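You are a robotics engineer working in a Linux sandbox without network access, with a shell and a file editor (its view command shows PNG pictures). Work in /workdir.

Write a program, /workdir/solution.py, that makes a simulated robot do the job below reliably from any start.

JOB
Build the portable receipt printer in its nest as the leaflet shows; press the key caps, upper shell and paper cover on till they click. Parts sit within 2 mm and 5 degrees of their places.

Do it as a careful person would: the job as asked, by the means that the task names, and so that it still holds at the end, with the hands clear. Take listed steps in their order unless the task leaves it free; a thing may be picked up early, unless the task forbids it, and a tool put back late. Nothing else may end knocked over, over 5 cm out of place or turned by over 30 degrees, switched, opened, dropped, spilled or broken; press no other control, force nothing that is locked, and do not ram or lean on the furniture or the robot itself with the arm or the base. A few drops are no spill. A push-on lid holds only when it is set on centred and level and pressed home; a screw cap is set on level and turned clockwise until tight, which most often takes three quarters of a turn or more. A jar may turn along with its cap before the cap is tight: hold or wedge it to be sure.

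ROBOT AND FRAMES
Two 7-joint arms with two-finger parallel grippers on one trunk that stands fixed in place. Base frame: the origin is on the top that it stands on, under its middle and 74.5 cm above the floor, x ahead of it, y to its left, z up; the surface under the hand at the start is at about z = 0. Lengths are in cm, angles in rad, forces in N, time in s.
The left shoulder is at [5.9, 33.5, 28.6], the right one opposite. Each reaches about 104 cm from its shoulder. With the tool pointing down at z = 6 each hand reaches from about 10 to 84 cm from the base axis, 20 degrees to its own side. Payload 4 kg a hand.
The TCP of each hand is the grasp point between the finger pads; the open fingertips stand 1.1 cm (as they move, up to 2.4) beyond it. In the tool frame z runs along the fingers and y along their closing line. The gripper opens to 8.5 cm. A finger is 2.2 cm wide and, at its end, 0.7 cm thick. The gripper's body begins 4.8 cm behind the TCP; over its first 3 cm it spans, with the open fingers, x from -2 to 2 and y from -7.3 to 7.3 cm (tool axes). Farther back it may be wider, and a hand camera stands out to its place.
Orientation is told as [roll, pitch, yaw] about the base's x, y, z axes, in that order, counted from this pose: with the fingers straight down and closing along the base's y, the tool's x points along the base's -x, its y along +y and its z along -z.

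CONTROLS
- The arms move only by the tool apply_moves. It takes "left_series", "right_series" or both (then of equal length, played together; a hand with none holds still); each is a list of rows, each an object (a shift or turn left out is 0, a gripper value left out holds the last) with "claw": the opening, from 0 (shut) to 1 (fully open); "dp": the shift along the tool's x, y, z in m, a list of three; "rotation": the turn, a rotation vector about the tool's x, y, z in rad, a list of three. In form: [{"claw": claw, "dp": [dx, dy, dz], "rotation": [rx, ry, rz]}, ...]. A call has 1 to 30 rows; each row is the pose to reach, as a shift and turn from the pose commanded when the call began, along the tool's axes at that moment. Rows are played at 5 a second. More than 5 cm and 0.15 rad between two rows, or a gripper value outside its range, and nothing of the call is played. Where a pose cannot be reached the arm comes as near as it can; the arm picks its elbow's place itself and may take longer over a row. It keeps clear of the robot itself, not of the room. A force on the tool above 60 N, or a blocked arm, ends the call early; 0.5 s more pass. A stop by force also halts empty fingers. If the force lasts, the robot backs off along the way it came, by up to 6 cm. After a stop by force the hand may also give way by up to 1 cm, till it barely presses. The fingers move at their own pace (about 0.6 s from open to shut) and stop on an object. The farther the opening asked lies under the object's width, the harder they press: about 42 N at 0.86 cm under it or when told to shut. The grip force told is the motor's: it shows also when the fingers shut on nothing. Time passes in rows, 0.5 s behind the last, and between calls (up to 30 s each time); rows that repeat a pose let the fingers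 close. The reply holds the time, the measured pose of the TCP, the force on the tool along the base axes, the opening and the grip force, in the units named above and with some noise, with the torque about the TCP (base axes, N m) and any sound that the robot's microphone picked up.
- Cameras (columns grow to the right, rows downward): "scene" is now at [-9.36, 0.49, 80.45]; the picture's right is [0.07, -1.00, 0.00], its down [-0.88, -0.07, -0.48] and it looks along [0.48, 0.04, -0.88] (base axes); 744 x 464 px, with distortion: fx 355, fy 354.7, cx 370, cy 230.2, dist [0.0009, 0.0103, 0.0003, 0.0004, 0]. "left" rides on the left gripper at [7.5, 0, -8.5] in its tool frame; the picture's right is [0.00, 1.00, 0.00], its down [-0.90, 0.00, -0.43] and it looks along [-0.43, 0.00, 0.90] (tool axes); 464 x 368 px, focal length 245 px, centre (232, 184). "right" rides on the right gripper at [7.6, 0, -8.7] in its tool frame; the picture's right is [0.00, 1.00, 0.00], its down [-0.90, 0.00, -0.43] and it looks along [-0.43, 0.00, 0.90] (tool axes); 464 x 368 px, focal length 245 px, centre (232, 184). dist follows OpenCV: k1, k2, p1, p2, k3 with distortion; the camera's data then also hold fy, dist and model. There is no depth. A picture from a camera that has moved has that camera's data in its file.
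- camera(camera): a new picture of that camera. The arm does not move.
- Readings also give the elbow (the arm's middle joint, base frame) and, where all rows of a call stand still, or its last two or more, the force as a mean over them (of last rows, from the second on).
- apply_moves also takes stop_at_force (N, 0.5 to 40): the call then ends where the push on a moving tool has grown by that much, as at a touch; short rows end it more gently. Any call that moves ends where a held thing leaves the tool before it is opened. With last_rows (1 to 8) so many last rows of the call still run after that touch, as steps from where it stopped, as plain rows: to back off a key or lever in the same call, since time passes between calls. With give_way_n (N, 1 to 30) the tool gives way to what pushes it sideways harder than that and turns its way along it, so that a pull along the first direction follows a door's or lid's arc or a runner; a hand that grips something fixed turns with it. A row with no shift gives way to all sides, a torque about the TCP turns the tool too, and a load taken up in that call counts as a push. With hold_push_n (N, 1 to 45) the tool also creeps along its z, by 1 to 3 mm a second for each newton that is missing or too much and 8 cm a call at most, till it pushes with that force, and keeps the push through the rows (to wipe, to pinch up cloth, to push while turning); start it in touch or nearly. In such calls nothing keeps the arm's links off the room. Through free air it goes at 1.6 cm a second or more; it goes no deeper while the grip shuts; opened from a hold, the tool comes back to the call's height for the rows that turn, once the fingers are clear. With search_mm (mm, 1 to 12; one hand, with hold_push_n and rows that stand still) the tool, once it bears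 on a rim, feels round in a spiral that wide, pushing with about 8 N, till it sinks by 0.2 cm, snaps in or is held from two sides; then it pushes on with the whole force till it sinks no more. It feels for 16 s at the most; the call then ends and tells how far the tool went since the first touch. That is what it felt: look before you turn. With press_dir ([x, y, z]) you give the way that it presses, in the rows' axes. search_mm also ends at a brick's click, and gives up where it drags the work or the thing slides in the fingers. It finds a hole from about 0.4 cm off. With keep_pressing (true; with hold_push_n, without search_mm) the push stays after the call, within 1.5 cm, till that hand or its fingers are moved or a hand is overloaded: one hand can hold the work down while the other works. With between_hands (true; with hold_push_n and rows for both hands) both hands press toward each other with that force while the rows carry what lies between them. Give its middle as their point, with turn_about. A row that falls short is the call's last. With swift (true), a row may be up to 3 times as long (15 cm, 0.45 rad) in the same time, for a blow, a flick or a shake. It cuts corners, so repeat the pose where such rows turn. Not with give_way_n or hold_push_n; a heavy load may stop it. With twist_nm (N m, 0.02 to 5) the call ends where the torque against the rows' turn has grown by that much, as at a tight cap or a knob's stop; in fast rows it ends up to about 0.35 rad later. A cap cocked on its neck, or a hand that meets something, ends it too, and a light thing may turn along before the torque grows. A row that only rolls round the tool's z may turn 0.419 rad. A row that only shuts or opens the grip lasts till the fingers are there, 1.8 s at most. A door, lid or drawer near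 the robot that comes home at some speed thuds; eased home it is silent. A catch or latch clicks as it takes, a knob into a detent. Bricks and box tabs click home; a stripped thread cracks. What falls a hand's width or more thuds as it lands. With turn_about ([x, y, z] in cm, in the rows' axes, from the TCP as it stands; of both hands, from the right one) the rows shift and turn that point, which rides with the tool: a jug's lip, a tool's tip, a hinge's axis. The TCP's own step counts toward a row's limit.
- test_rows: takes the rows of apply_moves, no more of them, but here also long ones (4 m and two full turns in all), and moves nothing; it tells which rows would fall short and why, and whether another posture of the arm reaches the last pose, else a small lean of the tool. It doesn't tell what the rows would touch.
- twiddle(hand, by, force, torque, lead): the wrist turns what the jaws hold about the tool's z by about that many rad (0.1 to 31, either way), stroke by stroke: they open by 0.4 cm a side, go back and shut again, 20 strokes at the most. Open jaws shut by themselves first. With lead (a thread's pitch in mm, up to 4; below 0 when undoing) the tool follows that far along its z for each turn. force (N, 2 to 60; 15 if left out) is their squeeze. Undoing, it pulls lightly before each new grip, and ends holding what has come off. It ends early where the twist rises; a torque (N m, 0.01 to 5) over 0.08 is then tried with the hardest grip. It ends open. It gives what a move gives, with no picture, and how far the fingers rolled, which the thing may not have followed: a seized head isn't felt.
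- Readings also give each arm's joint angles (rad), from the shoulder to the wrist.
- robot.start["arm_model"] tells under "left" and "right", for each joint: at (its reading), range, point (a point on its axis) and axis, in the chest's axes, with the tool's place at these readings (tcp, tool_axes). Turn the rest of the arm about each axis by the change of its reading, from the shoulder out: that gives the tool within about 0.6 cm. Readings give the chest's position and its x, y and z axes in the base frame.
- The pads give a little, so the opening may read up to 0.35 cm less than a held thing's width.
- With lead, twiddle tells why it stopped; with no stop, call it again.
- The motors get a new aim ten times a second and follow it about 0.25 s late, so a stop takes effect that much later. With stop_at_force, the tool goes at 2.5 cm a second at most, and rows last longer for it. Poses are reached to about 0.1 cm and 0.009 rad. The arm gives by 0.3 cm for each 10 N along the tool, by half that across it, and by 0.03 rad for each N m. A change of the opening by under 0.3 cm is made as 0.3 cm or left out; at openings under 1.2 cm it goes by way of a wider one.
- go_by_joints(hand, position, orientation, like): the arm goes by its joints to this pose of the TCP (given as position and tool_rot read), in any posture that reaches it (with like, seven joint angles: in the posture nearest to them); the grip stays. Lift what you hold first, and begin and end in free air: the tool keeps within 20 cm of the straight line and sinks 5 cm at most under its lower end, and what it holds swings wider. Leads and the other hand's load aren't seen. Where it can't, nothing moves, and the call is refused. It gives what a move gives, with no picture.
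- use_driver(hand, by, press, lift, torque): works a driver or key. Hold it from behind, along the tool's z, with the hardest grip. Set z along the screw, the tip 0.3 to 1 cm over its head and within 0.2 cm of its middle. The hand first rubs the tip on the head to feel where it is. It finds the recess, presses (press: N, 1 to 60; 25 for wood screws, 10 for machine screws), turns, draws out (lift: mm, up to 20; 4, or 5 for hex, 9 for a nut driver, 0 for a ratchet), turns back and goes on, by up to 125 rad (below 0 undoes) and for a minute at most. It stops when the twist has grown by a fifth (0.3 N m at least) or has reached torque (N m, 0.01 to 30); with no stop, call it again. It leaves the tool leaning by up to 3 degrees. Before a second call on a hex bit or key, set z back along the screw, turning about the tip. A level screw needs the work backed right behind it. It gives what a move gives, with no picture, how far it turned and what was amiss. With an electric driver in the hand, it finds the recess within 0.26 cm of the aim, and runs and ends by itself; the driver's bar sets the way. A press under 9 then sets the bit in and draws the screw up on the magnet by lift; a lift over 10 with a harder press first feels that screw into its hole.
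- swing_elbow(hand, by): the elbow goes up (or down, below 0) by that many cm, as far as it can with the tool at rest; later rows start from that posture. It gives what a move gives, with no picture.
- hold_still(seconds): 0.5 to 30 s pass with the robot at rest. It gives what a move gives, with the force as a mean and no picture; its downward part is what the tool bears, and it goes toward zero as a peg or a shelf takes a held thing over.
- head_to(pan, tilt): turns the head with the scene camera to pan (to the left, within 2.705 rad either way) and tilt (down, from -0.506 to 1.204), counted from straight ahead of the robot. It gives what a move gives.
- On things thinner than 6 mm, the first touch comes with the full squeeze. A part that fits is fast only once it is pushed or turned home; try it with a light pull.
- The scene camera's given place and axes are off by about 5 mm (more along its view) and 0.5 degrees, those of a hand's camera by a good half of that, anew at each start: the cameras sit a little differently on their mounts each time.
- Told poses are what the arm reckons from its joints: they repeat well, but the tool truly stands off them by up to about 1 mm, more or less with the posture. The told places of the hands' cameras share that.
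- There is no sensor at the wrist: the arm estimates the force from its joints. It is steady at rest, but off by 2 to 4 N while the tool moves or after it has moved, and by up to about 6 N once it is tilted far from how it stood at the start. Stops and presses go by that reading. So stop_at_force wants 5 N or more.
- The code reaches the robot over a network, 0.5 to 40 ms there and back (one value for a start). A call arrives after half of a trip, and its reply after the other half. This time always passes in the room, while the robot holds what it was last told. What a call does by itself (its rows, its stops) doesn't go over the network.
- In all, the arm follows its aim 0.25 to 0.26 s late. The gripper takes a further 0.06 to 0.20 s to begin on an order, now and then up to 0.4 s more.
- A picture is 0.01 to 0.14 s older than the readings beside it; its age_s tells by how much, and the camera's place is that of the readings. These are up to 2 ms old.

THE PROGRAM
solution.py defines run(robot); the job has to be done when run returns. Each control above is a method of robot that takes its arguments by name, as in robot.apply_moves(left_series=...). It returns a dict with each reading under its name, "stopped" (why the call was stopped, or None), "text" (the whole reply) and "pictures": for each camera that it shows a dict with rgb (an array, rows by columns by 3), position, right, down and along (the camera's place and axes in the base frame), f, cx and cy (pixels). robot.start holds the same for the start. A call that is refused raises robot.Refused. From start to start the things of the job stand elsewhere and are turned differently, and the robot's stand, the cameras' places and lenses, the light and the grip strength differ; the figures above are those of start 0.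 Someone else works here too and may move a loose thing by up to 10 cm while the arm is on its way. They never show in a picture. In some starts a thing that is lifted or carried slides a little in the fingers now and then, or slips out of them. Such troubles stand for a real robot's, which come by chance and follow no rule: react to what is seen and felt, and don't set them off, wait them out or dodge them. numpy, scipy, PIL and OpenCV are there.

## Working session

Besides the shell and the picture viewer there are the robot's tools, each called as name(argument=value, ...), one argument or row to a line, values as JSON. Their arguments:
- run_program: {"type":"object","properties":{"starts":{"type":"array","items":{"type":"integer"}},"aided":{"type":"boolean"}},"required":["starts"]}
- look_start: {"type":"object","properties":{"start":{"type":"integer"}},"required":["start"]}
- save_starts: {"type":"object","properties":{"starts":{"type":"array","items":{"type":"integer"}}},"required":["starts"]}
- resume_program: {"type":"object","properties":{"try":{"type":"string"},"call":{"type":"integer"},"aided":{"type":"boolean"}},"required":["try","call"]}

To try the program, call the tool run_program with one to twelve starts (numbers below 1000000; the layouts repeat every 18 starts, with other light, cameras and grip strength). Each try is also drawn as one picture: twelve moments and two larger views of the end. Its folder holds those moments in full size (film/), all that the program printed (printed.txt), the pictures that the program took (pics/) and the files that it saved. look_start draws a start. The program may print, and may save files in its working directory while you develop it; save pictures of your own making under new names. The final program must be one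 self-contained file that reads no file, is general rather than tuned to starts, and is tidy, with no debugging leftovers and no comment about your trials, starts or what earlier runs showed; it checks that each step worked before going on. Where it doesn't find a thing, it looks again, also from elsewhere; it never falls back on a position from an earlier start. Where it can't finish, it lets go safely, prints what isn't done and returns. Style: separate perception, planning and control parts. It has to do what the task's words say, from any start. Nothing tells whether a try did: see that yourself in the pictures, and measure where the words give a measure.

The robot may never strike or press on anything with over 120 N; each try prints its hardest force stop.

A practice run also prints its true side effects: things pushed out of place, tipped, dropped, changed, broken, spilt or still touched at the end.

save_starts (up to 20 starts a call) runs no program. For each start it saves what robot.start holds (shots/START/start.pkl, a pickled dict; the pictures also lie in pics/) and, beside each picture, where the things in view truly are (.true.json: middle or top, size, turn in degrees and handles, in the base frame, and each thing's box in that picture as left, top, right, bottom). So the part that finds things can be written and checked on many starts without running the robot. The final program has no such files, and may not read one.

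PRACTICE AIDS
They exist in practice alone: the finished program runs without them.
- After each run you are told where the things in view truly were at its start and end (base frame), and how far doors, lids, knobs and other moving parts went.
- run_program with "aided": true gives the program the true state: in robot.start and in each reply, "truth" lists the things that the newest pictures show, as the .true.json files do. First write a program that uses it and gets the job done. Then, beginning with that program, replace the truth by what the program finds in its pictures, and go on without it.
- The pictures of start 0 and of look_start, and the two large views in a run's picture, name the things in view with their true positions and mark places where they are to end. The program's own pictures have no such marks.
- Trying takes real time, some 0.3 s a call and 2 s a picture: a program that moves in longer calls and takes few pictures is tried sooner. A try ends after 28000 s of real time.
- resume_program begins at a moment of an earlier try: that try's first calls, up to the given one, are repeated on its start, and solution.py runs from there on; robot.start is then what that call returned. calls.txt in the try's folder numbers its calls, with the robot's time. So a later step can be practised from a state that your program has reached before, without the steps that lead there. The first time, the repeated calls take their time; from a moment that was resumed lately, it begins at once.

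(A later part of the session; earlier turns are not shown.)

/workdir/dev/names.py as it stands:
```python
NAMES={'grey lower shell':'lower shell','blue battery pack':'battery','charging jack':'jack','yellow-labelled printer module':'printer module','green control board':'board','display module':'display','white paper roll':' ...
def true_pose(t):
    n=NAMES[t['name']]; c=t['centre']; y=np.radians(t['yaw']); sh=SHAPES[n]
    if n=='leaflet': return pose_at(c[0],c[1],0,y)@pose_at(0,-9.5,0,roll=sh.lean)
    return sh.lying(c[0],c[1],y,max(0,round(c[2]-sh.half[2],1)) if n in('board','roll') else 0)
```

View /tmp/m0.png

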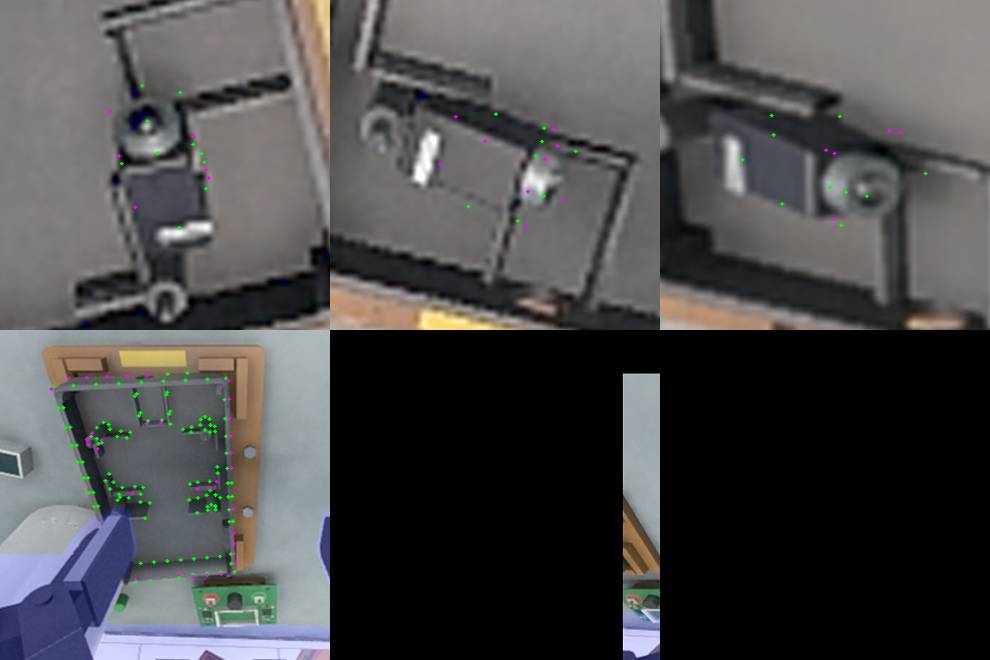

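```bash
cd /workdir && ls && wc -l src/*.py && cat dev/cfg.py && cat dev/mk.sh && cat dev/p_drop.py && cat dev/tail.py
```

```text
__pycache__
dev
pics
runs
shots
solution.py
src
start0
    86 src/a_head.py
   197 src/b_model.py
   580 src/c_see.py
   467 src/d_plan.py
   187 src/e_control.py
   567 src/f_job.py
  2084 total
CAP=1500; PATCH='/workdir/dev/p_drop.py'; SKIP=[(13.2,24),(21.8,1)]; P0=0.4
#!/bin/bash
cd /workdir
if [ "$1" = final ]; then cat src/[a-f]_*.py > solution.py; else cat src/[a-f]_*.py dev/tail.py > solution.py; fi
python3 -m py_compile solution.py && wc -l solution.py
_li2 = Job.lower_into
DROPPED = set(); DICE = []
def lower_into(self, arm, put, *a):
    name = arm.load.name; sh = SHAPES[name]
    if not DICE: DICE.append(np.random.default_rng(int(self.spy.start['pictures']['scene']['rgb'].sum()) + CFG.get('SEED', 0)))
    R = DICE[0]; nest = self.things['nest'][:2, 3]
    skip = any(np.linalg.norm(nest - p) < 1 for p in CFG.get('SKIP', ()))
    if not skip and name not in DROPPED and R.random() < CFG.get('P', {}).get(name, CFG.get('P0', 0.35)):
        DROPPED.add(name); wide = min(8.5, arm.load.grip.width + 1.5)
        if sh.radius < 2.5 and R.random() < CFG.get('BENCH', 0.4):
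            log('INJECT topple', name)
            tool = raised(arm.aim, 6.5 - arm.aim[2, 3]) @ pose_at(pitch=R.choice([-0.75, 0.7]))
            arm.go((tool, 2)); arm.play([(tool, wide)] * 2)
        else:
            gate = sh.seat.lead - arm.load.grip.release
            least = arm.floor - CRUISE + self.planner.top_near(put[:3, 3], 14 + sh.radius) + 0.8
            entry = raised(put, max(least - put[2, 3], gate + 0.8)); d = arm.aim[:3, 3] - entry[:3, 3]
            f = R.uniform(0.05, 0.6); log('INJECT drop', name, '%.2f of %.1f' % (f, np.linalg.norm(d[:2])))
            at = shifted(entry, f * d); arm.go((shifted(at, unit(d) * 1.5), 2.5))
            arm.play([(at, wide), (shifted(at, -unit(d) * 1.5), wide), (shifted(at, -unit(d) * 1.5), wide)])
        arm.readings['stopped'] = 'left the'
        self.check_load(arm)
    return _li2(self, arm, put, *a)
Job.lower_into = lower_into


# ------------------------------------------------------------------------ dev harness
import pickle, os, time, traceback
np.set_printoptions(precision=2, suppress=True, linewidth=200)
exec(open('/workdir/dev/names.py').read())
CFG = {}
exec(open('/workdir/dev/cfg.py').read(), CFG)
LOG = open('log.txt', 'w')
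def log(*a):
    print(*a, file=LOG, flush=True)
class Spy:
    def __init__(s, r):
        s.r = r; s.start = r.start; s.Refused = r.Refused; s.n = CFG.get('CALL', 0); s.truth = {}; s.pics = 0; s.last = dict(r.start); s.note(r.start)
    def note(s, rep):
        for t in rep.get('truth') or []:
            s.truth[NAMES.get(t['name'], t['name'])] = t
    def __getattr__(s, k):
        def call(**kw):
            s.n += 1
            if s.last.get('clock', 0) > CFG.get('CAP', 1100): log('TROUBLE clock cap'); raise SystemExit
            try: rep = getattr(s.r, k)(**kw)
            except s.r.Refused as e: log('  [%d] REFUSED' % s.n, k, str(e)[:300]); raise
            s.note(rep); s.last.update({a: b for a, b in rep.items() if a != 'pictures'})
            if k in ('apply_moves', 'swing_elbow', 'go_by_joints'):
                side = kw.get('hand') or ('left' if 'left_series' in kw else 'right'); rows = kw.get(side + '_series', ())
                extra = [l for l in rep['text'].splitlines() if not l.startswith(('left_', 'right_', 'clock', 'chest', 'head', 'stopped in')) and 'joints allow a turn' not in l]
                j = rep[side + '_joint angles']
                log('  [%d] %.1f %s %s %s' % (s.n, rep['clock'], side[0], 'n%d' % len(rows) if rows else k, ' '.join('%s=%s' % (a[:5], b) for a, b in kw.items() if 'series' not in a and rows)), rep[side + '_position'], 'yaw %.2f' % rep[side + '_tool_rot'][2], 'F', rep[side + '_wrist_force'], 'o', rep[side + '_opening'], 'j %.1f %.1f %.1f %.1f' % (j[0], j[1], j[2], j[6]), (rep['stopped'] or '').split('; the commanded')[0].replace('the force on the tool changed by as much as was asked', 'FORCE'), ' | '.join(extra)[:400])
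            elif k == 'test_rows':
                if 'every row' not in rep['text']: log('  [%d] test' % s.n, rep['text'][:200].replace('\n', ' '))
            elif k == 'camera':
                s.pic = rep['pictures'][kw['camera']]; s.seen = rep.get('truth'); log('  [%d] picture %s #%d' % (s.n, kw['camera'], len(VIEWS))); s.pics += 1
            else: log('  [%d]' % s.n, k, kw)
            return rep
        return call
VIEWS = []
def shape_name(shape): return [n for n in SHAPES if SHAPES[n] is shape][0]
def vs_truth(n, pose):
    t = JOB.spy.truth.get(n); sh = SHAPES[n]
    if not t: return ''
    return 'vs truth %s %.1f%s' % (placed(pose, sh.middle) - t['centre'], np.degrees(wrapped((heading(pose) - np.radians(t['yaw'])) * sh.fold) / max(sh.fold, 1)), ' tilt %d' % t['tilt'] if t.get('tilt') and n != 'roll' else '')
_fit = fit; DEPTH = [0]
def fit(view, shape, guess, *a, **k):
    f = _fit(view, shape, guess, *a, **k)
    if DEPTH[0] or not hasattr(view, 'rec'): return f
    n = shape_name(shape); d = twist_between(guess, f.pose)
    log('      fit %s q%.2f n%d' % (n, f.quality, f.count), d[:3], np.degrees(d[3:]).round(1), vs_truth(n, f.pose), '| guess', vs_truth(n, guess)[9:])
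    view.rec['fits'].append((n, guess, f.pose, f.quality, [(shape_name(s), p) for s, p in (a[0] if a else ())], a[1:]))
    return f
_best_fit = best_fit
def best_fit(view, shape, *a, **k):
    DEPTH[0] += 1
    try: f = _best_fit(view, shape, *a, **k)
    finally: DEPTH[0] -= 1
    n = shape_name(shape); log('      best %s q%.2f n%d' % (n, f.quality, f.count), f.pose[:3, 3], vs_truth(n, f.pose) if f.count else '')
    return f
_any = any_pose
def any_pose(views, shape, point, reach, top, others):
    DEPTH[0] += 1; t = time.process_time()
    try: f = _any(views, shape, point, reach, top, others)
    finally: DEPTH[0] -= 1
    n = shape_name(shape); log('      ANY %s q%.2f n%d tilt %.0f z %.2f %.0fs' % (n, f.quality, f.count, np.degrees(np.arccos(np.clip(f.pose[2, 2], -1, 1))), f.pose[2, 3], time.process_time() - t), vs_truth(n, f.pose))
    views[-1].rec['any'] = (n, [[r is v.rec for r in VIEWS].index(True) for v in views], point, reach, top, [(shape_name(s), p) for s, p in others], f.pose, f.quality, JOB.spy.truth.get(n))
    return f
_calibrate = calibrate
def calibrate(views, shape, *a):
    r = _calibrate(views, shape, *a); log('      calibrated on', shape_name(shape), r[0][:3], np.degrees(r[0][3:]), 'q%.2f' % r[1].quality, r[1].pose[:3, 3], '%.1f' % np.degrees(heading(r[1].pose))); return r
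_look = Arm.look
def look(arm, *a, **k):
    v = _look(arm, *a, **k)
    v.rec = dict(pic=JOB.spy.pic, side=arm.side, tool=arm.tool, opening=arm.opening, mount=arm.mount, load=arm.load and (arm.load[0], arm.load[1], tuple(arm.load[2])), things=dict(JOB.things), seated=list(JOB.seated), truth=JOB.spy.seen, fits=[], call=JOB.spy.n, step=getattr(JOB, 'step', None))
    VIEWS.append(v.rec); return v
Arm.look = look
def show(x):
    if isinstance(x, Plan): return '%s cost %.1f grip %s open %.1f tilt %.2f final %s' % (x.side, x.cost, np.round(x.grip[:5], 2), x.opening, np.arccos(min(1, -x.pick[2, 2])), x.final)
    return x if isinstance(x, str) else x.side if isinstance(x, Arm) else str(x) if isinstance(x, np.ndarray) and x.shape == (3,) else ''
def traced(cls, name):
    f = getattr(cls, name)
    def g(self, *a, **k):
        log('%s %s' % (name, ' '.join(map(show, a))))
        try: return f(self, *a, **k)
        except Trouble as t:
            if not hasattr(t, 'told'): t.told = 1; log('   TROUBLE in', name, t)
            raise
    setattr(cls, name, g)
for _c, _ns in ((Job, 'next_part approach take insert set_down free_hands press_home'), (Lookout, 'calibrate find view_of look_round examine'), (Mover, 'park withdraw')):
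    for _n in _ns.split(): traced(_c, _n)
_ro = Lookout.read_overview
def read_overview(self, *a):
    t = time.process_time(); old = set(self.things); _ro(self, *a); log('overview %.0fs' % (time.process_time() - t))
    for n in SEARCH_ORDER:
        if n not in old: log('     ', n, self.things[n][:2, 3] if n in self.things else 'MISSING', vs_truth(n, self.things[n]) if n in self.things else '', len(self.leads.get(n, ())))
Lookout.read_overview = read_overview
_li = Job.lower_into
def lower_into(self, arm, put, *a):
    r = _li(self, arm, put, *a); d = twist_between(put, arm.tool); log('      lowered', r, d[:3], np.degrees(d[3:]).round(1)); return r
Job.lower_into = lower_into
_cf = Lookout.confirm
def confirm(self, arm, name, turn):
    r = _cf(self, arm, name, turn); st = SHAPES[name].seat; d = twist_between(self.things[st.host] @ st.pose, self.things[name] @ inverse(turn)); log('      confirmed', name, r, d[:3], np.degrees(d[3:]).round(1)); return r
Lookout.confirm = confirm
_ih = Lookout.in_hand
def in_hand(self, arm):
    r = _ih(self, arm)
    if r is not arm.load: log('      SLID', (r.pose - arm.load.pose)[:3, 3])
    return r
Lookout.in_hand = in_hand
_mount = Job.mount
def mount(self, name):
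    if name in self.seated: return
    self.step = name; L = self.lookout
    pickle.dump(dict(things=self.things, seated=self.seated, mounts={s: a.mount for s, a in self.arms.items()}, busy=self.busy_side, start={k: self.spy.start[k] for k in ('arm_model', 'chest axes', 'chest position')}, sure=L.sure, leads=L.leads, bare=L.bench.bare, supports=L.bench.supports, overview={k: v for k, v in L.overview.__dict__.items() if k not in ('known_slopes', 'rgb')}), open('state_%d.pkl' % self.spy.n, 'wb'))
    log('==== %s at call %d' % (name, self.spy.n))
    if name == CFG.get('STOP'): raise SystemExit
    return _mount(self, name)
Job.mount = mount
if CFG.get('RESUME'):
    ST = pickle.load(open(CFG['RESUME'], 'rb'))
    def survey(self):
        self.things.update(ST['things']); self.seated += ST['seated']; JOB.busy_side = ST['busy']; self.sure |= ST['sure']; self.leads = ST['leads']; self.bench.bare = ST["bare"]; self.bench.supports = ST["supports"]
        self.overview = View.__new__(View); self.overview.__dict__.update(ST['overview'])
        for s, a in JOB.arms.items(): a.mount = ST['mounts'][s]
    Lookout.survey = survey
if CFG.get('PATCH'): exec(open(CFG['PATCH']).read())
def run(robot):
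    global JOB
    spy = Spy(robot)
    if CFG.get('RESUME'):
        now = spy.start if 'left_position' in spy.start else robot.hold_still(seconds=0.5)
        spy.start = dict(now, **ST['start']); spy.start['pictures'] = pickle.load(open('/workdir/shots/1/start.pkl', 'rb'))['pictures']
    JOB = Job(spy); JOB.spy = spy
    try: JOB.run()
    except SystemExit: pass
    except Exception: traceback.print_exc(); log(traceback.format_exc())
    finally:
        pickle.dump(VIEWS, open('views.pkl', 'wb')); log('END seated', len(JOB.seated), 'clock', spy.last.get('clock'), 'pics', spy.pics, 'cpu %.0f' % time.process_time())
```

```bash
cd /workdir && cat src/a_head.py src/b_model.py
```

```text
"""Builds the portable receipt printer in its nest, in the order of the leaflet.

Lengths are in cm, angles in rad, forces in N. A pose is a 4 x 4 matrix in the base frame.
The file has five parts: models of the things, perception, planning, control, and the job.
"""
from collections import namedtuple
from itertools import islice, product
from operator import itemgetter

import cv2
import numpy as np
from scipy.spatial.distance import cdist
from scipy.spatial.transform import Rotation

PI = np.pi
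SIDES = ("left", "right")
FINGERS_DOWN = np.diag([-1.0, 1.0, -1.0, 1.0])
CORNERS = np.array(list(product((-1, 1), repeat=3)), float)
first = itemgetter(0)


class Trouble(Exception):
    """A step did not work."""


class Missing(Trouble):
    """A part was not found, though it was looked for everywhere."""


def pose_at(x=0.0, y=0.0, z=0.0, yaw=0.0, pitch=0.0, roll=0.0):
    pose = np.eye(4)
    pose[:3, :3] = Rotation.from_euler("xyz", [roll, pitch, yaw]).as_matrix()
    pose[:3, 3] = x, y, z
    return pose


def shifted(pose, shift):
    out = pose.copy()
    out[:3, 3] += shift
    return out


def raised(pose, height):
    return shifted(pose, [0.0, 0.0, height])


def twisted(pose, twist):
    """The pose after a shift and a turn (a rotation vector) along its own axes."""
    step = np.eye(4)
    step[:3, :3] = Rotation.from_rotvec(twist[3:]).as_matrix()
    step[:3, 3] = twist[:3]
    return pose @ step


def inverse(pose):
    return np.linalg.inv(pose)


def twist_between(a, b):
    step = inverse(a) @ b
    return np.r_[step[:3, 3], Rotation.from_matrix(step[:3, :3]).as_rotvec()]


def placed(pose, points):
    return np.asarray(points, float) @ pose[:3, :3].T + pose[:3, 3]


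def heading(pose):
    return np.arctan2(pose[1, 0], pose[0, 0])


def levelled(pose, height):
    return pose_at(*pose[:2, 3], height, heading(pose))


def is_toppled(pose):
    return bool(pose[2, 2] < 0.75)


def wrapped(angle):
    return (angle + PI) % (2 * PI) - PI


def unit(v):
    return v / np.maximum(np.linalg.norm(v, axis=-1, keepdims=True), 1e-9)


# ======================================================================== models of the things

# Colours are given as multiples of the bench top's colour in the same picture.
BENCH = (1.0, 1.0, 1.0)
BROWN = (1.07, 0.72, 0.48)
YELLOW = (1.58, 1.3, 0.46)
STEEL = (1.35, 1.3, 1.3)
WHITE = (1.58, 1.5, 1.45)
PAPER = (1.45, 1.38, 1.3)
GREY = (0.56, 0.55, 0.58)
BLACK = (0.34, 0.34, 0.36)
CHARCOAL = (0.44, 0.43, 0.46)
SHADE = (0.46, 0.39, 0.36)
ORANGE = (1.56, 0.8, 0.42)
BLUE = (0.52, 0.86, 1.27)
PCB = (0.46, 0.78, 0.52)
GREEN = (0.56, 1.14, 0.66)
RED = (1.42, 0.55, 0.52)
GLASS = (0.3, 0.38, 0.42)
SMOKE = (0.62, 0.63, 0.66)

# A solid is a box, or a cylinder along one of its axes. Its edges are traced in pictures if `traced`.
Solid = namedtuple("Solid", "centre half colour axis fillet traced")
# A grip: its place on the part, the fingertips' height, the closing line's direction and the width held. Seating the
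# part with it has a `risk`, infinite where the fingers have no room; the part is let go `release` above its seat.
Grip = namedtuple("Grip", "x y tip direction width risk release")
NO_ROOM = np.inf
# Where a part goes: on which host, at which pose there, and how far above that it first meets its guides. It is
# pushed on in the grip till it `clicks`, or afterwards at the point `press`.
Seat = namedtuple("Seat", "host pose lead clicks press", defaults=(False, None))


def box(x, y, hx, hy, z0, z1, colour, fillet=0.0, traced=True, axis=-1):
    return Solid((x, y, (z0 + z1) / 2), (hx, hy, (z1 - z0) / 2), colour, axis, fillet, traced)


def post(x, y, r, z0, z1, colour, traced=True):
    return box(x, y, r, r, z0, z1, colour, traced=traced, axis=2)


def mirrored(solids, axes=(0,)):
    for axis in axes:
        flip = np.where(np.arange(3) == axis, -1, 1)
        solids = solids + [s._replace(centre=tuple(flip * s.centre)) for s in solids]
    return solids


def tray(x, y, hx, hy, wall, z0, z1, colour, traced=True):
    return ([box(x + s * (hx - wall / 2), y, wall / 2, hy, z0, z1, colour, traced=traced) for s in (-1, 1)]
            + [box(x, y + s * (hy - wall / 2), hx, wall / 2, z0, z1, colour, traced=traced) for s in (-1, 1)])


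class Shape:
    """A thing made of solids, in a frame whose origin lies under its middle."""

    def __init__(self, solids, fold=1, grips=(), seat=None, rests=(0.0,), lean=0.0, clear=False, sheens=(0.0,)):
        self.solids, self.grips, self.seat = solids, grips, seat
        self.fold = fold        # how many turns about z look alike; 0 for a round thing
        self.rests = rests      # the heights at which it may lie
        self.lean = lean        # how far it leans about its x axis as it stands
        self.clear = clear
        self.sheens = sheens    # how much white light its surface may mirror
        self.centres = np.array([s.centre for s in solids], float)
        self.halves = np.array([s.half for s in solids], float)
        self.colours = np.array([s.colour for s in solids], float)
        self.round = np.array([[s.axis >= 0 and k != s.axis for k in range(3)] for s in solids])
        low, high = (self.centres - self.halves).min(0), (self.centres + self.halves).max(0)
        self.middle, self.half, self.top = (low + high) / 2, (high - low) / 2, high[2]
        self.corners = self.middle + CORNERS * self.half
        self.radius = float(np.hypot(*self.half[:2]))
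        self.turns = [pose_at(yaw=2 * PI * k / (fold or 16)) for k in range(fold or 16)]
        # The sides that it may come to lie on after a fall; only small things topple.
        count = 1 if self.radius > 2.5 else (2, 5, 3)[fold]
        self.lies = [pose_at(roll=roll) for roll in (0, PI / 2, PI, -PI / 2)][:count] + [pose_at(pitch=-PI / 2)][:count // 5]

    def lying(self, x, y, yaw, z=None):
        return pose_at(x, y, self.rests[0] if z is None else z, yaw, roll=self.lean)

    def bottom(self, pose):
        return placed(pose, self.corners)[:, 2].min()


def across(width, tip, direction, risk=0.0, slides=(0.0,), x=0.0, y=0.0, release=0.0):
    """Grips across a part, set off sideways by each of the slides."""
    return [Grip(x - s * np.sin(direction), y + s * np.cos(direction), tip, direction, width, risk, release) for s in slides]


def key_cap(colour, x):
    return Shape([post(0, 0, 0.64, 0, 1.18, colour)], fold=0,
                 grips=across(1.3, 0.45, 0) + across(1.3, 0.3, 0, NO_ROOM, slides=(0.6, -0.6)),
                 seat=Seat("board", pose_at(x, -1.5, 0.57), 0.55, clicks=True))


def parts_bin(colour):
    return Shape([box(0, 0, 8.0, 5.75, 0, 0.4, tuple(0.7 * c for c in colour), traced=False)]
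                 + tray(0, 0, 8.5, 6.25, 0.6, 0, 7.5, colour), fold=2)


SHAPES = {
    "leaflet": Shape(
        [box(0, 14.85, 21, 14.85, 0, 0.3, PAPER), box(0, 27.6, 18.5, 0.9, 0.3, 0.31, (0.8, 0.72, 0.7), traced=False)]
        + [box(x, y, 2.2, 2.2, 0.3, 0.31, (1.0, 0.8, 0.7), traced=False)
           for x, y in [*product((-15, -5, 5, 15), (21, 12.8)), (-15, 4), (-2.5, 4.8), (12.5, 4.6)]], lean=1.1),
    "yellow bin": parts_bin((1.35, 1.0, 0.25)),
    "black bin": parts_bin((0.36, 0.34, 0.36)),
    "nest": Shape(
        [box(0, 0, 6.24, 8.83, 0, 0.81, BROWN, fillet=0.12), box(0, -8.19, 1.81, 0.41, 0.81, 0.82, YELLOW)]
        + mirrored([box(4.98, 6.7, 0.27, 1.6, 0.8, 1.7, BROWN, traced=False), box(3.6, 8.1, 1.0, 0.27, 0.8, 1.7, BROWN, traced=False),
                    box(4.6, 6.7, 0.12, 1.6, 0.8, 1.4, BROWN, traced=False), box(3.6, 7.7, 1.0, 0.12, 0.8, 1.4, BROWN, traced=False),
                    post(5.5, 2.5, 0.38, 0.8, 1.13, STEEL)], (0, 1))),
    "upper shell": Shape(
        [box(0, 0, 4.4, 7.5, 0, 1.95, ORANGE, fillet=0.08), box(0, -1.0, 1.79, 1.08, 1.95, 1.96, SHADE),
         box(0, 4.64, 3.02, 2.11, 1.95, 1.96, SHADE, traced=False), box(0, 1.7, 3.1, 0.21, 1.95, 2.14, BENCH)]
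        + mirrored([post(2.2, -3.6, 0.71, 1.95, 1.96, SHADE)]) + tray(0, 4.64, 3.24, 2.33, 0.22, 1.95, 2.58, ORANGE),
        grips=across(6.48, 1.88, 0, y=3.5) + across(4.66, 2.05, PI / 2, 3.0, y=4.64),
        seat=Seat("lower shell", pose_at(z=1.8), 1.7, press=(0, 0.75, 1.95))),
    "lower shell": Shape(
        [box(0, 0, 4.3, 7.4, 0, 0.24, GREY, traced=False)] + tray(0, 0, 4.39, 7.49, 0.25, 0, 1.79, GREY)
        + mirrored([post(3.0, -4.65, 0.3, 0.24, 2.28, GREY), post(3.0, 0.45, 0.3, 0.24, 2.28, GREY),
                    box(2.55, -4.23, 0.95, 0.11, 0.24, 1.04, GREY), box(2.55, -0.17, 0.95, 0.11, 0.24, 1.04, GREY),
                    box(3.55, -0.75, 0.11, 0.66, 0.24, 1.04, GREY), box(3.55, -3.65, 0.11, 0.66, 0.24, 1.04, GREY),
                    box(2.51, 1.17, 1.11, 0.13, 0.24, 1.9, GREY), box(3.92, 4.3, 0.24, 1.2, 0.24, 1.3, GREY, traced=False),
                    box(0.86, -5.97, 0.11, 1.27, 0.24, 0.73, GREY)])
        + [box(0, -4.79, 0.94, 0.11, 0.24, 0.68, GREY), box(0, -7.25, 0.4, 0.02, 0.42, 1.22, BENCH, axis=1, traced=False)],
        grips=(across(0.24, 1.12, 0, x=4.28, y=-2.1) + across(0.24, 1.12, 0, x=-4.28, y=-2.1)
               + across(0.24, 0.7, PI / 2, y=7.38)),
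        seat=Seat("nest", pose_at(z=0.8), 1.0)),
    "board": Shape(
        [box(0, 0, 3.8, 3.0, 0, 0.15, PCB), post(0, -1.6, 0.68, 0.15, 1.06, BLACK), post(2.2, -1.5, 0.72, 0.15, 0.18, RED)]
        + tray(0, 1.1, 1.99, 1.26, 0.19, 0.15, 0.62, PAPER)
        + mirrored([box(2.85, 0.86, 0.46, 0.46, 0.15, 0.23, BLACK), box(2.2, -1.5, 0.4, 0.4, 0.15, 0.49, STEEL),
                    post(2.2, -1.5, 0.16, 0.49, 1.05, BENCH, traced=False)]),
        rests=(1.4, 0.0), sheens=(0.0, 0.33),
        grips=across(7.6, -0.35, 0, slides=(0, 1.2, -1.2)) + across(3.94, 0.33, 0, y=1.1) + across(6.0, -0.35, PI / 2, NO_ROOM),
        seat=Seat("lower shell", pose_at(0, -2.1, 2.25), 0.6)),
    "battery": Shape(
        [box(0, 0, 3.32, 1.82, 0, 1.88, BLUE, fillet=0.5), box(0, 0, 2.02, 1.02, 1.88, 1.89, WHITE)], fold=2,
        grips=across(3.7, 1.15, PI / 2, slides=(0, 0.4, -0.4)) + across(6.7, 0.8, 0, NO_ROOM),
        seat=Seat("lower shell", pose_at(0, -2.18, 0.24), 0.85)),
    "roll": Shape(
        [box(0, 0, 2.85, 1.5, 0, 3.0, WHITE, axis=0)], fold=2, rests=(0.0, 0.8),
        grips=across(5.7, 2.3, 0, release=1.55) + across(3.0, 1.0, PI / 2, 6.0, slides=(0, 1.2, -1.2), release=2.85),
        seat=Seat("upper shell", pose_at(0, 4.92, -1.2), 3.85)),
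    "printer module": Shape(
        [box(0, 0, 3.05, 2.6, 0, 0.9, (0.24, 0.24, 0.27), traced=False), box(0, -2.6, 3.05, 0.1, 0, 2.6, BLACK),
         box(0, 2.05, 3.05, 0.7, 0, 2.9, BLACK, traced=False), box(0, 2.48, 2.77, 0.26, 2.95, 3.12, STEEL),
         box(0, 2.48, 2.0, 0.26, 3.12, 3.13, YELLOW), box(0, 1.97, 2.62, 0.17, 2.9, 2.95, GREY, traced=False)]
        + mirrored([box(3.19, 0.03, 0.11, 2.73, 0, 3.05, CHARCOAL), box(2.99, 1.97, 0.13, 0.7, 2.95, 3.09, STEEL),
                    box(3.4, 0, 0.15, 2.4, 0.8, 2.3, BLACK, traced=False)]),
        grips=across(7.1, 2.35, 0, slides=(0.6, 0)) + across(5.5, 1.75, PI / 2, 6.0),
        seat=Seat("lower shell", pose_at(0, 4.24, 0.24, PI), 1.75)),
    "cradle": Shape([box(0, 0, 2.5, 2.0, 0, 0.58, BROWN)] + mirrored([box(0, 1.0, 2.0, 0.2, 0.6, 1.1, BROWN, traced=False)], (1,)),
                    fold=2),
    "cover": Shape(
        [box(0, 0, 3.51, 2.61, 0, 1.17, SMOKE, fillet=0.06)], fold=2, clear=True,
        grips=across(7.0, 0.4, 0) + across(5.2, 0.4, PI / 2, slides=(0, 1, -1)),
        seat=Seat("upper shell", pose_at(0, 4.64, 1.95), 0.7, clicks=True)),
    "red cap": key_cap(RED, 2.2),
    "green cap": key_cap(GREEN, -2.2),
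    "display": Shape(
        [box(0, 0, 1.7, 1.0, 0, 1.23, STEEL), box(0, 0, 1.52, 0.82, 1.23, 1.24, GLASS)], fold=2, sheens=(0.0, 0.3, 1.7),
        grips=across(3.4, 0.6, 0) + across(2.0, 0.3, PI / 2, NO_ROOM, slides=(0, 0.8, -0.8)),
        seat=Seat("board", pose_at(0, 1.1, 0.16), 0.55)),
    "jack": Shape(
        [box(-0.17, 0, 0.94, 0.64, 0, 1.09, CHARCOAL, fillet=0.06), box(-0.7, 0, 0.12, 0.67, 0, 1.12, STEEL),
         box(0.18, 0, 0.22, 0.12, 1.09, 1.15, STEEL), box(0.94, 0, 0.17, 0.3, 0.28, 0.88, STEEL, axis=0, traced=False)],
        sheens=(0.0, 0.3, 1.7), grips=across(1.3, 0.55, PI / 2, x=-0.45) + across(2.2, 0.3, 0, NO_ROOM),
        seat=Seat("lower shell", pose_at(0, -6.02, 0.24, -PI / 2), 0.55)),
    "board rest": Shape([box(0, 0, 3.0, 2.2, 0, 1.4, BROWN, traced=False)], fold=2),
}
# The wall, and the ground at and behind it, in a level frame at the leaflet's lower edge.
WALL = Shape([box(0, 69.5, 300, 50, -75, 200, BENCH)])
BACKGROUND = Shape([box(0, 44, 70, 30, 0, 0.1, BENCH)])
TALL = ("leaflet", "yellow bin", "black bin")
STEPS = ("lower shell", "jack", "battery", "printer module", "board", "red cap", "green cap", "display",
         "upper shell", "roll", "cover")

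FULL_OPENING = 8.5


def fingertip(opening):
    """How far the fingertips stand beyond the TCP."""
    return float(np.interp(opening, [0, 2.1, 4.3, 5.5, 6.8, 7.6, 8.5], [2.39, 2.4, 2.21, 2.01, 1.72, 1.46, 1.1]))


def hand_boxes(opening, whole=True):
    """Centres and half sizes of boxes round the fingers and, for the whole hand, its body and cameras; in the tool frame."""
    w, t = opening / 2, fingertip(opening)
    finger = [(-1.1, 1.1, w, w + 0.72, t - 3.8, t), (-1.1, 1.1, w + 0.7, w + 1.28, t - 3.8, t - 0.55),
              (-1.9, 1.9, w - 0.1, w + 3.1, t - 6.0, t - 3.6), (-2.0, 2.0, 0.0, 6.4 + 0.22 * w, -9.2, -4.8)]
    spans = finger + [(a, b, -d, -c, e, f) for a, b, c, d, e, f in finger]
    if whole:
        spans += [(-5.8, 3.8, -2.2, 2.2, -12.2, -8.2), (3.8, 10.5, -2.3, 2.3, -13.0, -8.0), (3.8, 8.8, -4.6, 4.6, -17.6, -13.2)]
    spans = np.array(spans).reshape(-1, 3, 2)
    return spans.mean(2), (spans[..., 1] - spans[..., 0]) / 2
```

```bash
cd /workdir && cat src/c_see.py | head -330
```

```text
# ======================================================================== perception

class View:
    """A picture with its camera. `hidden` marks the pixels that the robot itself covers."""

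    def __init__(self, picture, camera=None):
        self.rgb = picture["rgb"].astype(np.float32)
        self.camera = told_camera(picture) if camera is None else camera
        self.focal = np.array([picture["f"], picture.get("fy", picture["f"])], float)
        self.centre = np.array([picture["cx"], picture["cy"]], float)
        if "dist" in picture:
            matrix = np.array([[self.focal[0], 0, self.centre[0]], [0, self.focal[1], self.centre[1]], [0, 0, 1]])
            self.rgb = cv2.undistort(self.rgb, matrix, np.array(picture["dist"], float))
        self.hidden = (self.rgb.max(2) == 0).astype(np.uint8)
        self.balanced, self.known_slopes = self.rgb / 128, {}

    @property
    def eye(self):
        return self.camera[:3, 3]

    def depth(self, points):
        return (points - self.eye) @ self.camera[:3, 2]

    def project(self, points):
        local = (points - self.eye) @ self.camera[:3, :3]
        return local[..., :2] / np.maximum(local[..., 2:], 0.1) * self.focal + self.centre

    def rays(self, pixels):
        flat = (pixels - self.centre) / self.focal
        return np.concatenate([flat, np.ones_like(flat[..., :1])], -1) @ self.camera[:3, :3].T

    def on_level(self, pixels, z):
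        rays = self.rays(np.asarray(pixels, float))
        return self.eye + rays * (z - self.eye[2]) / np.minimum(rays[..., 2:], -0.05)

    def shows(self, pixels):
        return sample(1 - self.hidden, pixels, cv2.INTER_NEAREST, cv2.BORDER_CONSTANT) > 0

    def share(self, shape, pose):
        """How much of a thing is in the picture."""
        return self.shows(self.project(placed(pose, shape.middle + np.r_[CORNERS, CORNERS / 2] * shape.half))).mean()

    def paint_hull(self, mask, points):
        points = points[self.depth(points) > 1.0]
        if len(points) > 2:
            cv2.fillConvexPoly(mask, cv2.convexHull(np.round(self.project(points)).astype(np.int32)), 1)

    def outlines(self, bodies):
        """A mask of the pixels that the (shape, pose) pairs cover."""
        mask = np.zeros_like(self.hidden)
        for shape, pose in bodies:
            self.paint_hull(mask, placed(pose, shape.corners))
        return mask

    def hide_fingers(self, tool, opening):
        for centre, half in zip(*hand_boxes(opening, whole=False)):
            self.paint_hull(self.hidden, placed(tool, centre + CORNERS * (half + 0.04)))

    def hide_spheres(self, spheres):
        around = unit(np.array(list(product((-1, 0, 1), repeat=3)), float))
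        for sphere in spheres:
            self.paint_hull(self.hidden, sphere[:3] + sphere[3] * around)

    def balance(self, middle, reach):
        """Expresses the colours as multiples of the bench top's, which prevails within `reach` of `middle`."""
        logs = np.log(cv2.resize(self.rgb, None, fx=0.25, fy=0.25, interpolation=cv2.INTER_AREA) + 4)
        pixels = 4 * pixel_grid((0, 0), logs.shape[1::-1], 1) + 1.5
        near = np.linalg.norm(self.on_level(pixels, 0)[..., :2] - middle[:2], axis=-1) < reach
        near = self.shows(pixels) & (near | (near.sum() < 200))
        plain = near & (np.ptp(logs, axis=-1) < 0.4) & (logs.mean(-1) > np.percentile(logs[near].mean(-1), 90) - 0.7)
        level = np.median(logs[plain if plain.any() else near], axis=0)
        for blur in (60, 60, 25, 12, 12):
            weight = (near * likeness(tone(np.exp(logs - level)), width=0.45) ** 2)[..., None].astype(np.float32)
            sums = cv2.GaussianBlur(np.concatenate([weight * logs, weight], -1), (0, 0), blur)
            level = (sums[..., :3] + 0.01 * level) / (sums[..., 3:] + 0.01)
        self.balanced = self.rgb / cv2.resize(np.exp(level) - 4, self.rgb.shape[1::-1])

    def slopes(self, spread):
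        """For each tone and 16 directions: how clearly it rises that way within `spread` pixels, from 0 to 255."""
        if spread not in self.known_slopes:
            tones = cv2.GaussianBlur(tone(self.balanced), (0, 0), 0.7)
            du, dv = (cv2.Sobel(tones, -1, 1 - k, k) / 8 for k in (0, 1))
            size = np.hypot(du, dv) + 1e-6
            disc = cv2.getStructuringElement(cv2.MORPH_ELLIPSE, (2 * spread + 1,) * 2)
            clear = 255 * size ** 2 / (size ** 2 + 0.06)
            maps = (clear * cv2.pow(np.maximum((du * np.cos(way) + dv * np.sin(way)) / size, 0), 6)
                    for way in np.arange(16, dtype=np.float32) * PI / 8)
            self.known_slopes[spread] = np.array([cv2.dilate(m.astype(np.uint8), disc) for m in maps])
        return self.known_slopes[spread]


class BenchMap:
    """Where the bench top has been seen bare, in cells of 1 cm."""

    REACH = 95

    def __init__(self, supports):
        cells = pixel_grid([-self.REACH] * 2, [self.REACH + 1] * 2, 1)
        self.points = np.dstack([cells, np.zeros(cells.shape[:2])])
        self.bare = np.zeros(cells.shape[:2], np.uint8)
        self.supports = supports        # points where things stand; the top is sure to reach between them

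    def add(self, view):
        pixels = view.project(self.points)
        self.bare |= view.shows(pixels) & (likeness(tone(sample(view.balanced, pixels)), width=1.0) > 0.35)

    def hull(self, points):
        return cv2.convexHull(np.round(np.array(points)[:, :2] + self.REACH).astype(np.int32))

    def room(self, bodies):
        """A function of points: how far the bare top reaches round each, with the (shape, pose) pairs on it."""
        top = cv2.fillConvexPoly(np.zeros_like(self.bare), self.hull(self.supports), 1)
        free = cv2.dilate(top, np.ones((11, 11), np.uint8)) & cv2.medianBlur(self.bare, 3)
        for shape, pose in bodies:
            cv2.fillConvexPoly(free, self.hull(placed(pose, shape.corners)), 0)
        distances = cv2.distanceTransform(free, cv2.DIST_L2, 5)
        return lambda points: sample(distances, points[..., :2] + self.REACH)


def told_camera(picture):
    camera = np.eye(4)
    camera[:3, :3] = Rotation.from_matrix(np.array([picture[k] for k in ("right", "down", "along")]).T).as_matrix()
    camera[:3, 3] = picture["position"]
    return camera


def pixel_grid(low, high, step):
    return np.stack(np.meshgrid(np.arange(low[0], high[0], step), np.arange(low[1], high[1], step)), -1).astype(float)


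def sample(image, pixels, how=cv2.INTER_LINEAR, border=cv2.BORDER_REPLICATE):
    flat = np.clip(pixels, -1e4, 1e4).astype(np.float32).reshape(-1, 2)
    rows = np.concatenate([flat, np.zeros((1024 - len(flat) % 1024, 2), np.float32)]).reshape(-1, 1024, 2)
    values = cv2.remap(image, rows, None, how, borderMode=border)
    return values.reshape(-1, *image.shape[2:])[:len(flat)].reshape(pixels.shape[:-1] + image.shape[2:])


def tone(colours):
    """Brightness and two hue measures, 0 for the bench top and scaled so that 1 is a clear difference."""
    r, g, b = np.moveaxis(np.log(0.87 * np.maximum(colours, 0) + 0.13), -1, 0)
    return np.stack([(r + g + b) / 3 / 0.22, (r - g) / 0.11, ((r + g) / 2 - b) / 0.13], -1).astype(np.float32)


def likeness(seen, wanted=np.zeros(3), width=0.8):
    """Near 1 where the tones agree. The stronger a colour, the more it varies with the light."""
    return 1 / (1 + ((seen - wanted) ** 2).sum(-1) / (2 * width ** 2 + 0.25 * (wanted ** 2).sum(-1))) ** 2


def looks_like(seen, colours, shape):
    """The likeness of tones to a thing's colours, under any sheen that its surface may have."""
    return np.max([likeness(seen, tone((colours ** 2 + sheen) ** 0.5)) for sheen in shape.sheens], axis=0)


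def first_hit(centres, halves, rounds, origin, rays):
    """For each ray: the distance to the first solid that it meets, that solid, and the normal there."""
    start = (origin - centres) / halves
    step = np.where(np.abs(rays) < 1e-9, 1e-9, rays)[:, None] / halves
    near, far = (-np.sign(step) - start) / step, (np.sign(step) - start) / step
    a, b, c = (step ** 2 * rounds).sum(-1) + 1e-12, (start * step * rounds).sum(-1), (start ** 2 * rounds).sum(-1) - 1
    root = np.sqrt(np.maximum(b * b - a * c, 0))
    near = np.where(rounds, ((-b - root) / a)[..., None], near)
    far = np.where(rounds, ((-b + root) / a)[..., None], far)
    distance = np.where((near.max(-1) < far.min(-1)) & (near.max(-1) > 0), near.max(-1), np.inf)
    solid = len(centres) - 1 - np.argmin(distance[:, ::-1], 1)
    ray = np.arange(len(rays))
    distance, near = distance[ray, solid], near[ray, solid]
    spot = start[solid] + step[ray, solid] * np.minimum(distance, 1e4)[:, None]
    return distance, solid, unit(spot * (near == near.max(-1, keepdims=True)))


def render(bodies, eye, rays):
    """The colour and the distance that each ray should show, given (shape, pose) pairs on the bench."""
    colour, distance = np.ones((len(rays), 3)), np.full(len(rays), np.inf)
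    ground = eye + rays * eye[2] / np.maximum(-rays[:, 2:], 0.05)
    for shape, pose in bodies:
        if pose[2, 3] < 1.5 and not (shape.clear or shape.lean):
            outside = np.maximum(np.abs(placed(inverse(pose), ground) - shape.middle) - shape.half, 0)[:, :2]
            shadow = np.exp(-2 * np.linalg.norm(outside, axis=1) / shape.top) * shape.radius / (shape.radius + 1)
            colour *= 1 - 0.45 * shadow[:, None]
    for shape, pose in sorted(bodies, key=lambda body: body[0].clear):
        offset = placed(pose, shape.middle) - eye
        which = np.flatnonzero(np.linalg.norm(np.cross(unit(rays), offset), axis=1) < np.linalg.norm(shape.half) + 0.1)
        if not len(which):
            continue
        hit, solid, normal = first_hit(shape.centres, shape.halves, shape.round, placed(inverse(pose), eye),
                                       rays[which] @ pose[:3, :3])
        front = hit < distance[which]
        which, paint = which[front], shape.colours[solid[front]]
        if shape.clear:
            colour[which] = paint * (0.35 + 0.65 * colour[which])
        else:
            upward = normal[front, 2] if shape.lean else normal[front] @ pose[2, :3]
            colour[which] = paint * (0.48 + 0.52 * np.maximum(upward, 0) ** 0.6)[:, None]
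        distance[which] = hit[front]
    return colour, distance


def edge_pieces(shape, eye, toppled):
    """Short runs of five points along the shape's edges, seen from `eye` in its own frame, with each run's inset."""
    runs, insets = [], []
    along = np.linspace(0.1, 0.9, 5)
    length = max(0.9, shape.radius / 8)

    def line(a, b, trim, inset=0.0):
        span = np.linalg.norm(b - a) - 2 * trim
        count = max(1, round(span / length))
        for k in range(count if span > 0.15 else 0):
            runs.append(a + np.outer(trim + span * (k + along) / count, unit(b - a)))
            insets.append(inset * np.ones(3))

    for solid in (s for s in shape.solids if s.traced):
        centre, half, axes = np.array(solid.centre), np.array(solid.half), np.eye(3)
        if solid.axis < 0:
            for k, side, end in product(range(2 + toppled), (-1, 1), (1, -1) if half[2] > 0.1 else (1,)):
                out, up = np.delete(axes, k, 0) * [[side], [end]]
                middle = centre + (out + up) * half
                normal = unit(np.cross(axes[k], middle - eye))
                normal *= np.sign(normal @ (out + up))
                outline = min(normal @ out, normal @ up) > 0
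                if outline or solid.fillet < 0.15:
                    inset = solid.fillet * (normal @ (out + up) - 1) * normal if outline else 0.0
                    line(middle - axes[k] * half, middle + axes[k] * half, min(0.55, 0.12 * half[k] + solid.fillet), inset)
        else:
            axis, (a, b) = axes[solid.axis], np.delete(axes, solid.axis, 0)
            radius, count = half @ a, 12 if half @ a > 0.5 else 6
            for end, k in product((1, -1) if half @ axis > 0.1 else (1,), range(count)):
                angle = (k + along) * 2 * PI / count
                runs.append(centre + end * axis * half + radius * (np.outer(np.cos(angle), a) + np.outer(np.sin(angle), b)))
                insets.append(np.zeros(3))
            sight = eye - centre - axis * ((eye - centre) @ axis)
            sine = min(1.0, radius / np.linalg.norm(sight))
            for side in (-1, 1):
                middle = centre + radius * (sine * unit(sight) + side * np.sqrt(1 - sine ** 2) * np.cross(axis, unit(sight)))
                line(middle - axis * half, middle + axis * half, 0.2)
    return np.array(runs), np.array(insets)


def visible_edges(view, shape, pose, others):
    """The edge pieces that the camera should see: their points, their normals in the picture, the colours on both sides."""
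    runs, insets = edge_pieces(shape, placed(inverse(pose), view.eye), is_toppled(pose) and not shape.lean)
    points = placed(pose, runs)
    pixels = view.project(points)
    normals = unit(np.gradient(pixels, axis=1)) @ [[0, 1], [-1, 0]]
    probes = pixels[:, 2, None] + normals[:, 2, None] * np.array([-0.6, 0.6])[:, None]
    colour, distance = render([(shape, pose), *others], view.eye, view.rays(probes.reshape(-1, 2)))
    keep = np.linalg.norm(colour[1::2] - colour[::2], axis=1) > 0.2
    keep &= distance.reshape(-1, 2).min(1) > 0.975 * view.depth(points[:, 2])
    return placed(pose, runs - insets[:, None])[keep], normals[keep], colour.reshape(-1, 2, 3)[keep]


# ---- rough search: compare the colours and edges that a thing should show with the picture

class Likeness:
    """Compares a picture with how a thing would look at poses near a guess."""

    def __init__(self, view, shape, guess):
        self.view, self.shape = view, shape
        self.pixel = max(view.depth(placed(guess, shape.middle)) / view.focal[0], 0.03)
        self.blur = max(0.3, shape.radius / 30 / self.pixel)
        self.tones = tone(cv2.GaussianBlur(view.balanced, (0, 0), self.blur))

    def colour_scores(self, pose, shifts=np.zeros((1, 3))):
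        """For each shift of the pose: near 1 where the picture has the thing's colours, and they end where they should."""
        view, shape = self.view, self.shape
        half = shape.half + np.clip(0.22 * shape.radius, 0.55, 2.0) * np.array([1, 1, 0.3])
        corners = view.project(placed(pose, shape.middle + CORNERS * half)).clip(-500, 1200)
        low, high = corners.min(0), corners.max(0) + 1
        step = np.sqrt(np.prod(high - low) / 450)
        grid = pixel_grid(low, high, step)
        rays = view.rays(grid.reshape(-1, 2))
        around = first_hit(shape.middle[None], half[None], np.zeros((1, 3), bool), placed(inverse(pose), view.eye),
                           rays @ pose[:3, :3])[0]
        colours, distance = render([(shape, pose)], view.eye, rays)
        colours = cv2.GaussianBlur(colours.reshape(*grid.shape[:2], 3), (0, 0), np.hypot(self.blur, 0.7) / step).reshape(-1, 3)
        near = np.isfinite(around)
        colours, on = colours[near], np.isfinite(distance)[near]
        if on.sum() < 5 or on.all():
            return np.zeros(len(shifts))
        pixels = view.project(view.eye + rays[near] * np.where(on, distance[near], around[near])[:, None] + shifts[:, None])
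        seen, shown, tones = sample(self.tones, pixels), view.shows(pixels), tone(colours)
        gain = (looks_like(seen[:, on], colours[on], shape) - likeness(seen[:, on])) * shown[:, on]
        inside = gain.sum(1) / np.maximum(shown[:, on].sum(1), 0.7 * on.sum()) / (1.05 - likeness(tones[on]).mean())
        spill = likeness(seen[:, ~on], np.median(tones[on], 0)) - likeness(seen[:, ~on], tones[~on])
        return np.maximum(inside, 0) * np.where(shown[:, ~on], 0.55 - 0.55 * spill, 0.6).mean(1)

    def edge_scores(self, pose, shifts, slopes):
        """For each shift of the pose, which may include a small turn: the share of the thing's edges that the picture has."""
        points, normals, colours = visible_edges(self.view, self.shape, pose, ())
        rise = tone(colours[:, 1]) - tone(colours[:, 0])
        channel = np.abs(rise * [1, 0.8, 0.8]).argmax(1)
        uphill = normals[:, 2] * np.sign(np.take_along_axis(rise, channel[:, None], 1))
        way = np.round(np.arctan2(uphill[:, 1], uphill[:, 0]) * 8 / PI).astype(int) % 16
        moved = points[:, 2] + shifts[:, None, :3]
        if shifts.shape[1] > 3:
            moved += np.cross(shifts[:, None, 3:], points[:, 2] - placed(pose, self.shape.middle))
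        pixels = self.view.project(moved)
        u, v = np.moveaxis(np.round(pixels).clip(0, np.array(slopes.shape[2:0:-1]) - 1).astype(int), -1, 0)
        shown = self.view.shows(pixels)
        return (slopes[way, v, u, channel] * shown).sum(1) / 255 / (np.maximum(shown.sum(1), 0.7 * len(way)) + 1)

    def best(self, guess, reach, step, yaws):
        """For each of the turns: the best score within reach of the guess, and its pose."""
        offsets = np.arange(-np.ceil(reach / step), np.ceil(reach / step) + 1) * step
        shifts = np.array([(x, y, 0) for x in offsets for y in offsets])
        slopes, finds = self.view.slopes(int(0.7 * step / self.pixel + 0.5)), []
        for yaw in yaws:
            pose = self.shape.lying(*guess[:2, 3], heading(guess) + yaw, guess[2, 3])
            scores = np.sqrt(self.colour_scores(pose, shifts)) * self.edge_scores(pose, shifts, slopes)
            finds.append((float(scores.max()), shifted(pose, shifts[scores.argmax()])))
        return finds


def matches(view, shape, guess, reach, swing, count=1):
    """The poses near the guess (within `reach` and `swing`) that look most like the picture, with their scores."""
    compare = Likeness(view, shape, guess)
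    step, turn = max(reach / 6, shape.radius / 9), PI / 12
    swing = min(swing, PI / shape.fold) if shape.fold else 0.0
    yaws = np.arange(-round(swing / turn), round(swing / turn) + (swing < PI / max(shape.fold, 1))) * turn
    rough = compare.best(guess, reach, step, yaws)
    peaks = [find for k, find in enumerate(rough) if find[0] >= max(rough[k - 1][0], rough[(k + 1) % len(rough)][0])]
    finer = np.array([0, -0.5, 0.5, -0.25, 0.25])[:5 if swing else 1] * turn
    finds = [max(compare.best(pose, step, step / 3, finer), key=first) for _, pose in sorted(peaks, key=first)[::-1][:count]]
    return sorted(finds, key=first, reverse=True)


def main_colours(shape):
    """The colours that make up most of the thing as seen from above, and their mean."""
    targets = pixel_grid(-shape.half, shape.half, shape.radius / 15).reshape(-1, 2)
    colours, distance = render([(shape, shape.lying(0, 0, 0))], np.array([0, 0, 100.0]), np.c_[targets / 100, -np.ones(len(targets))])
```

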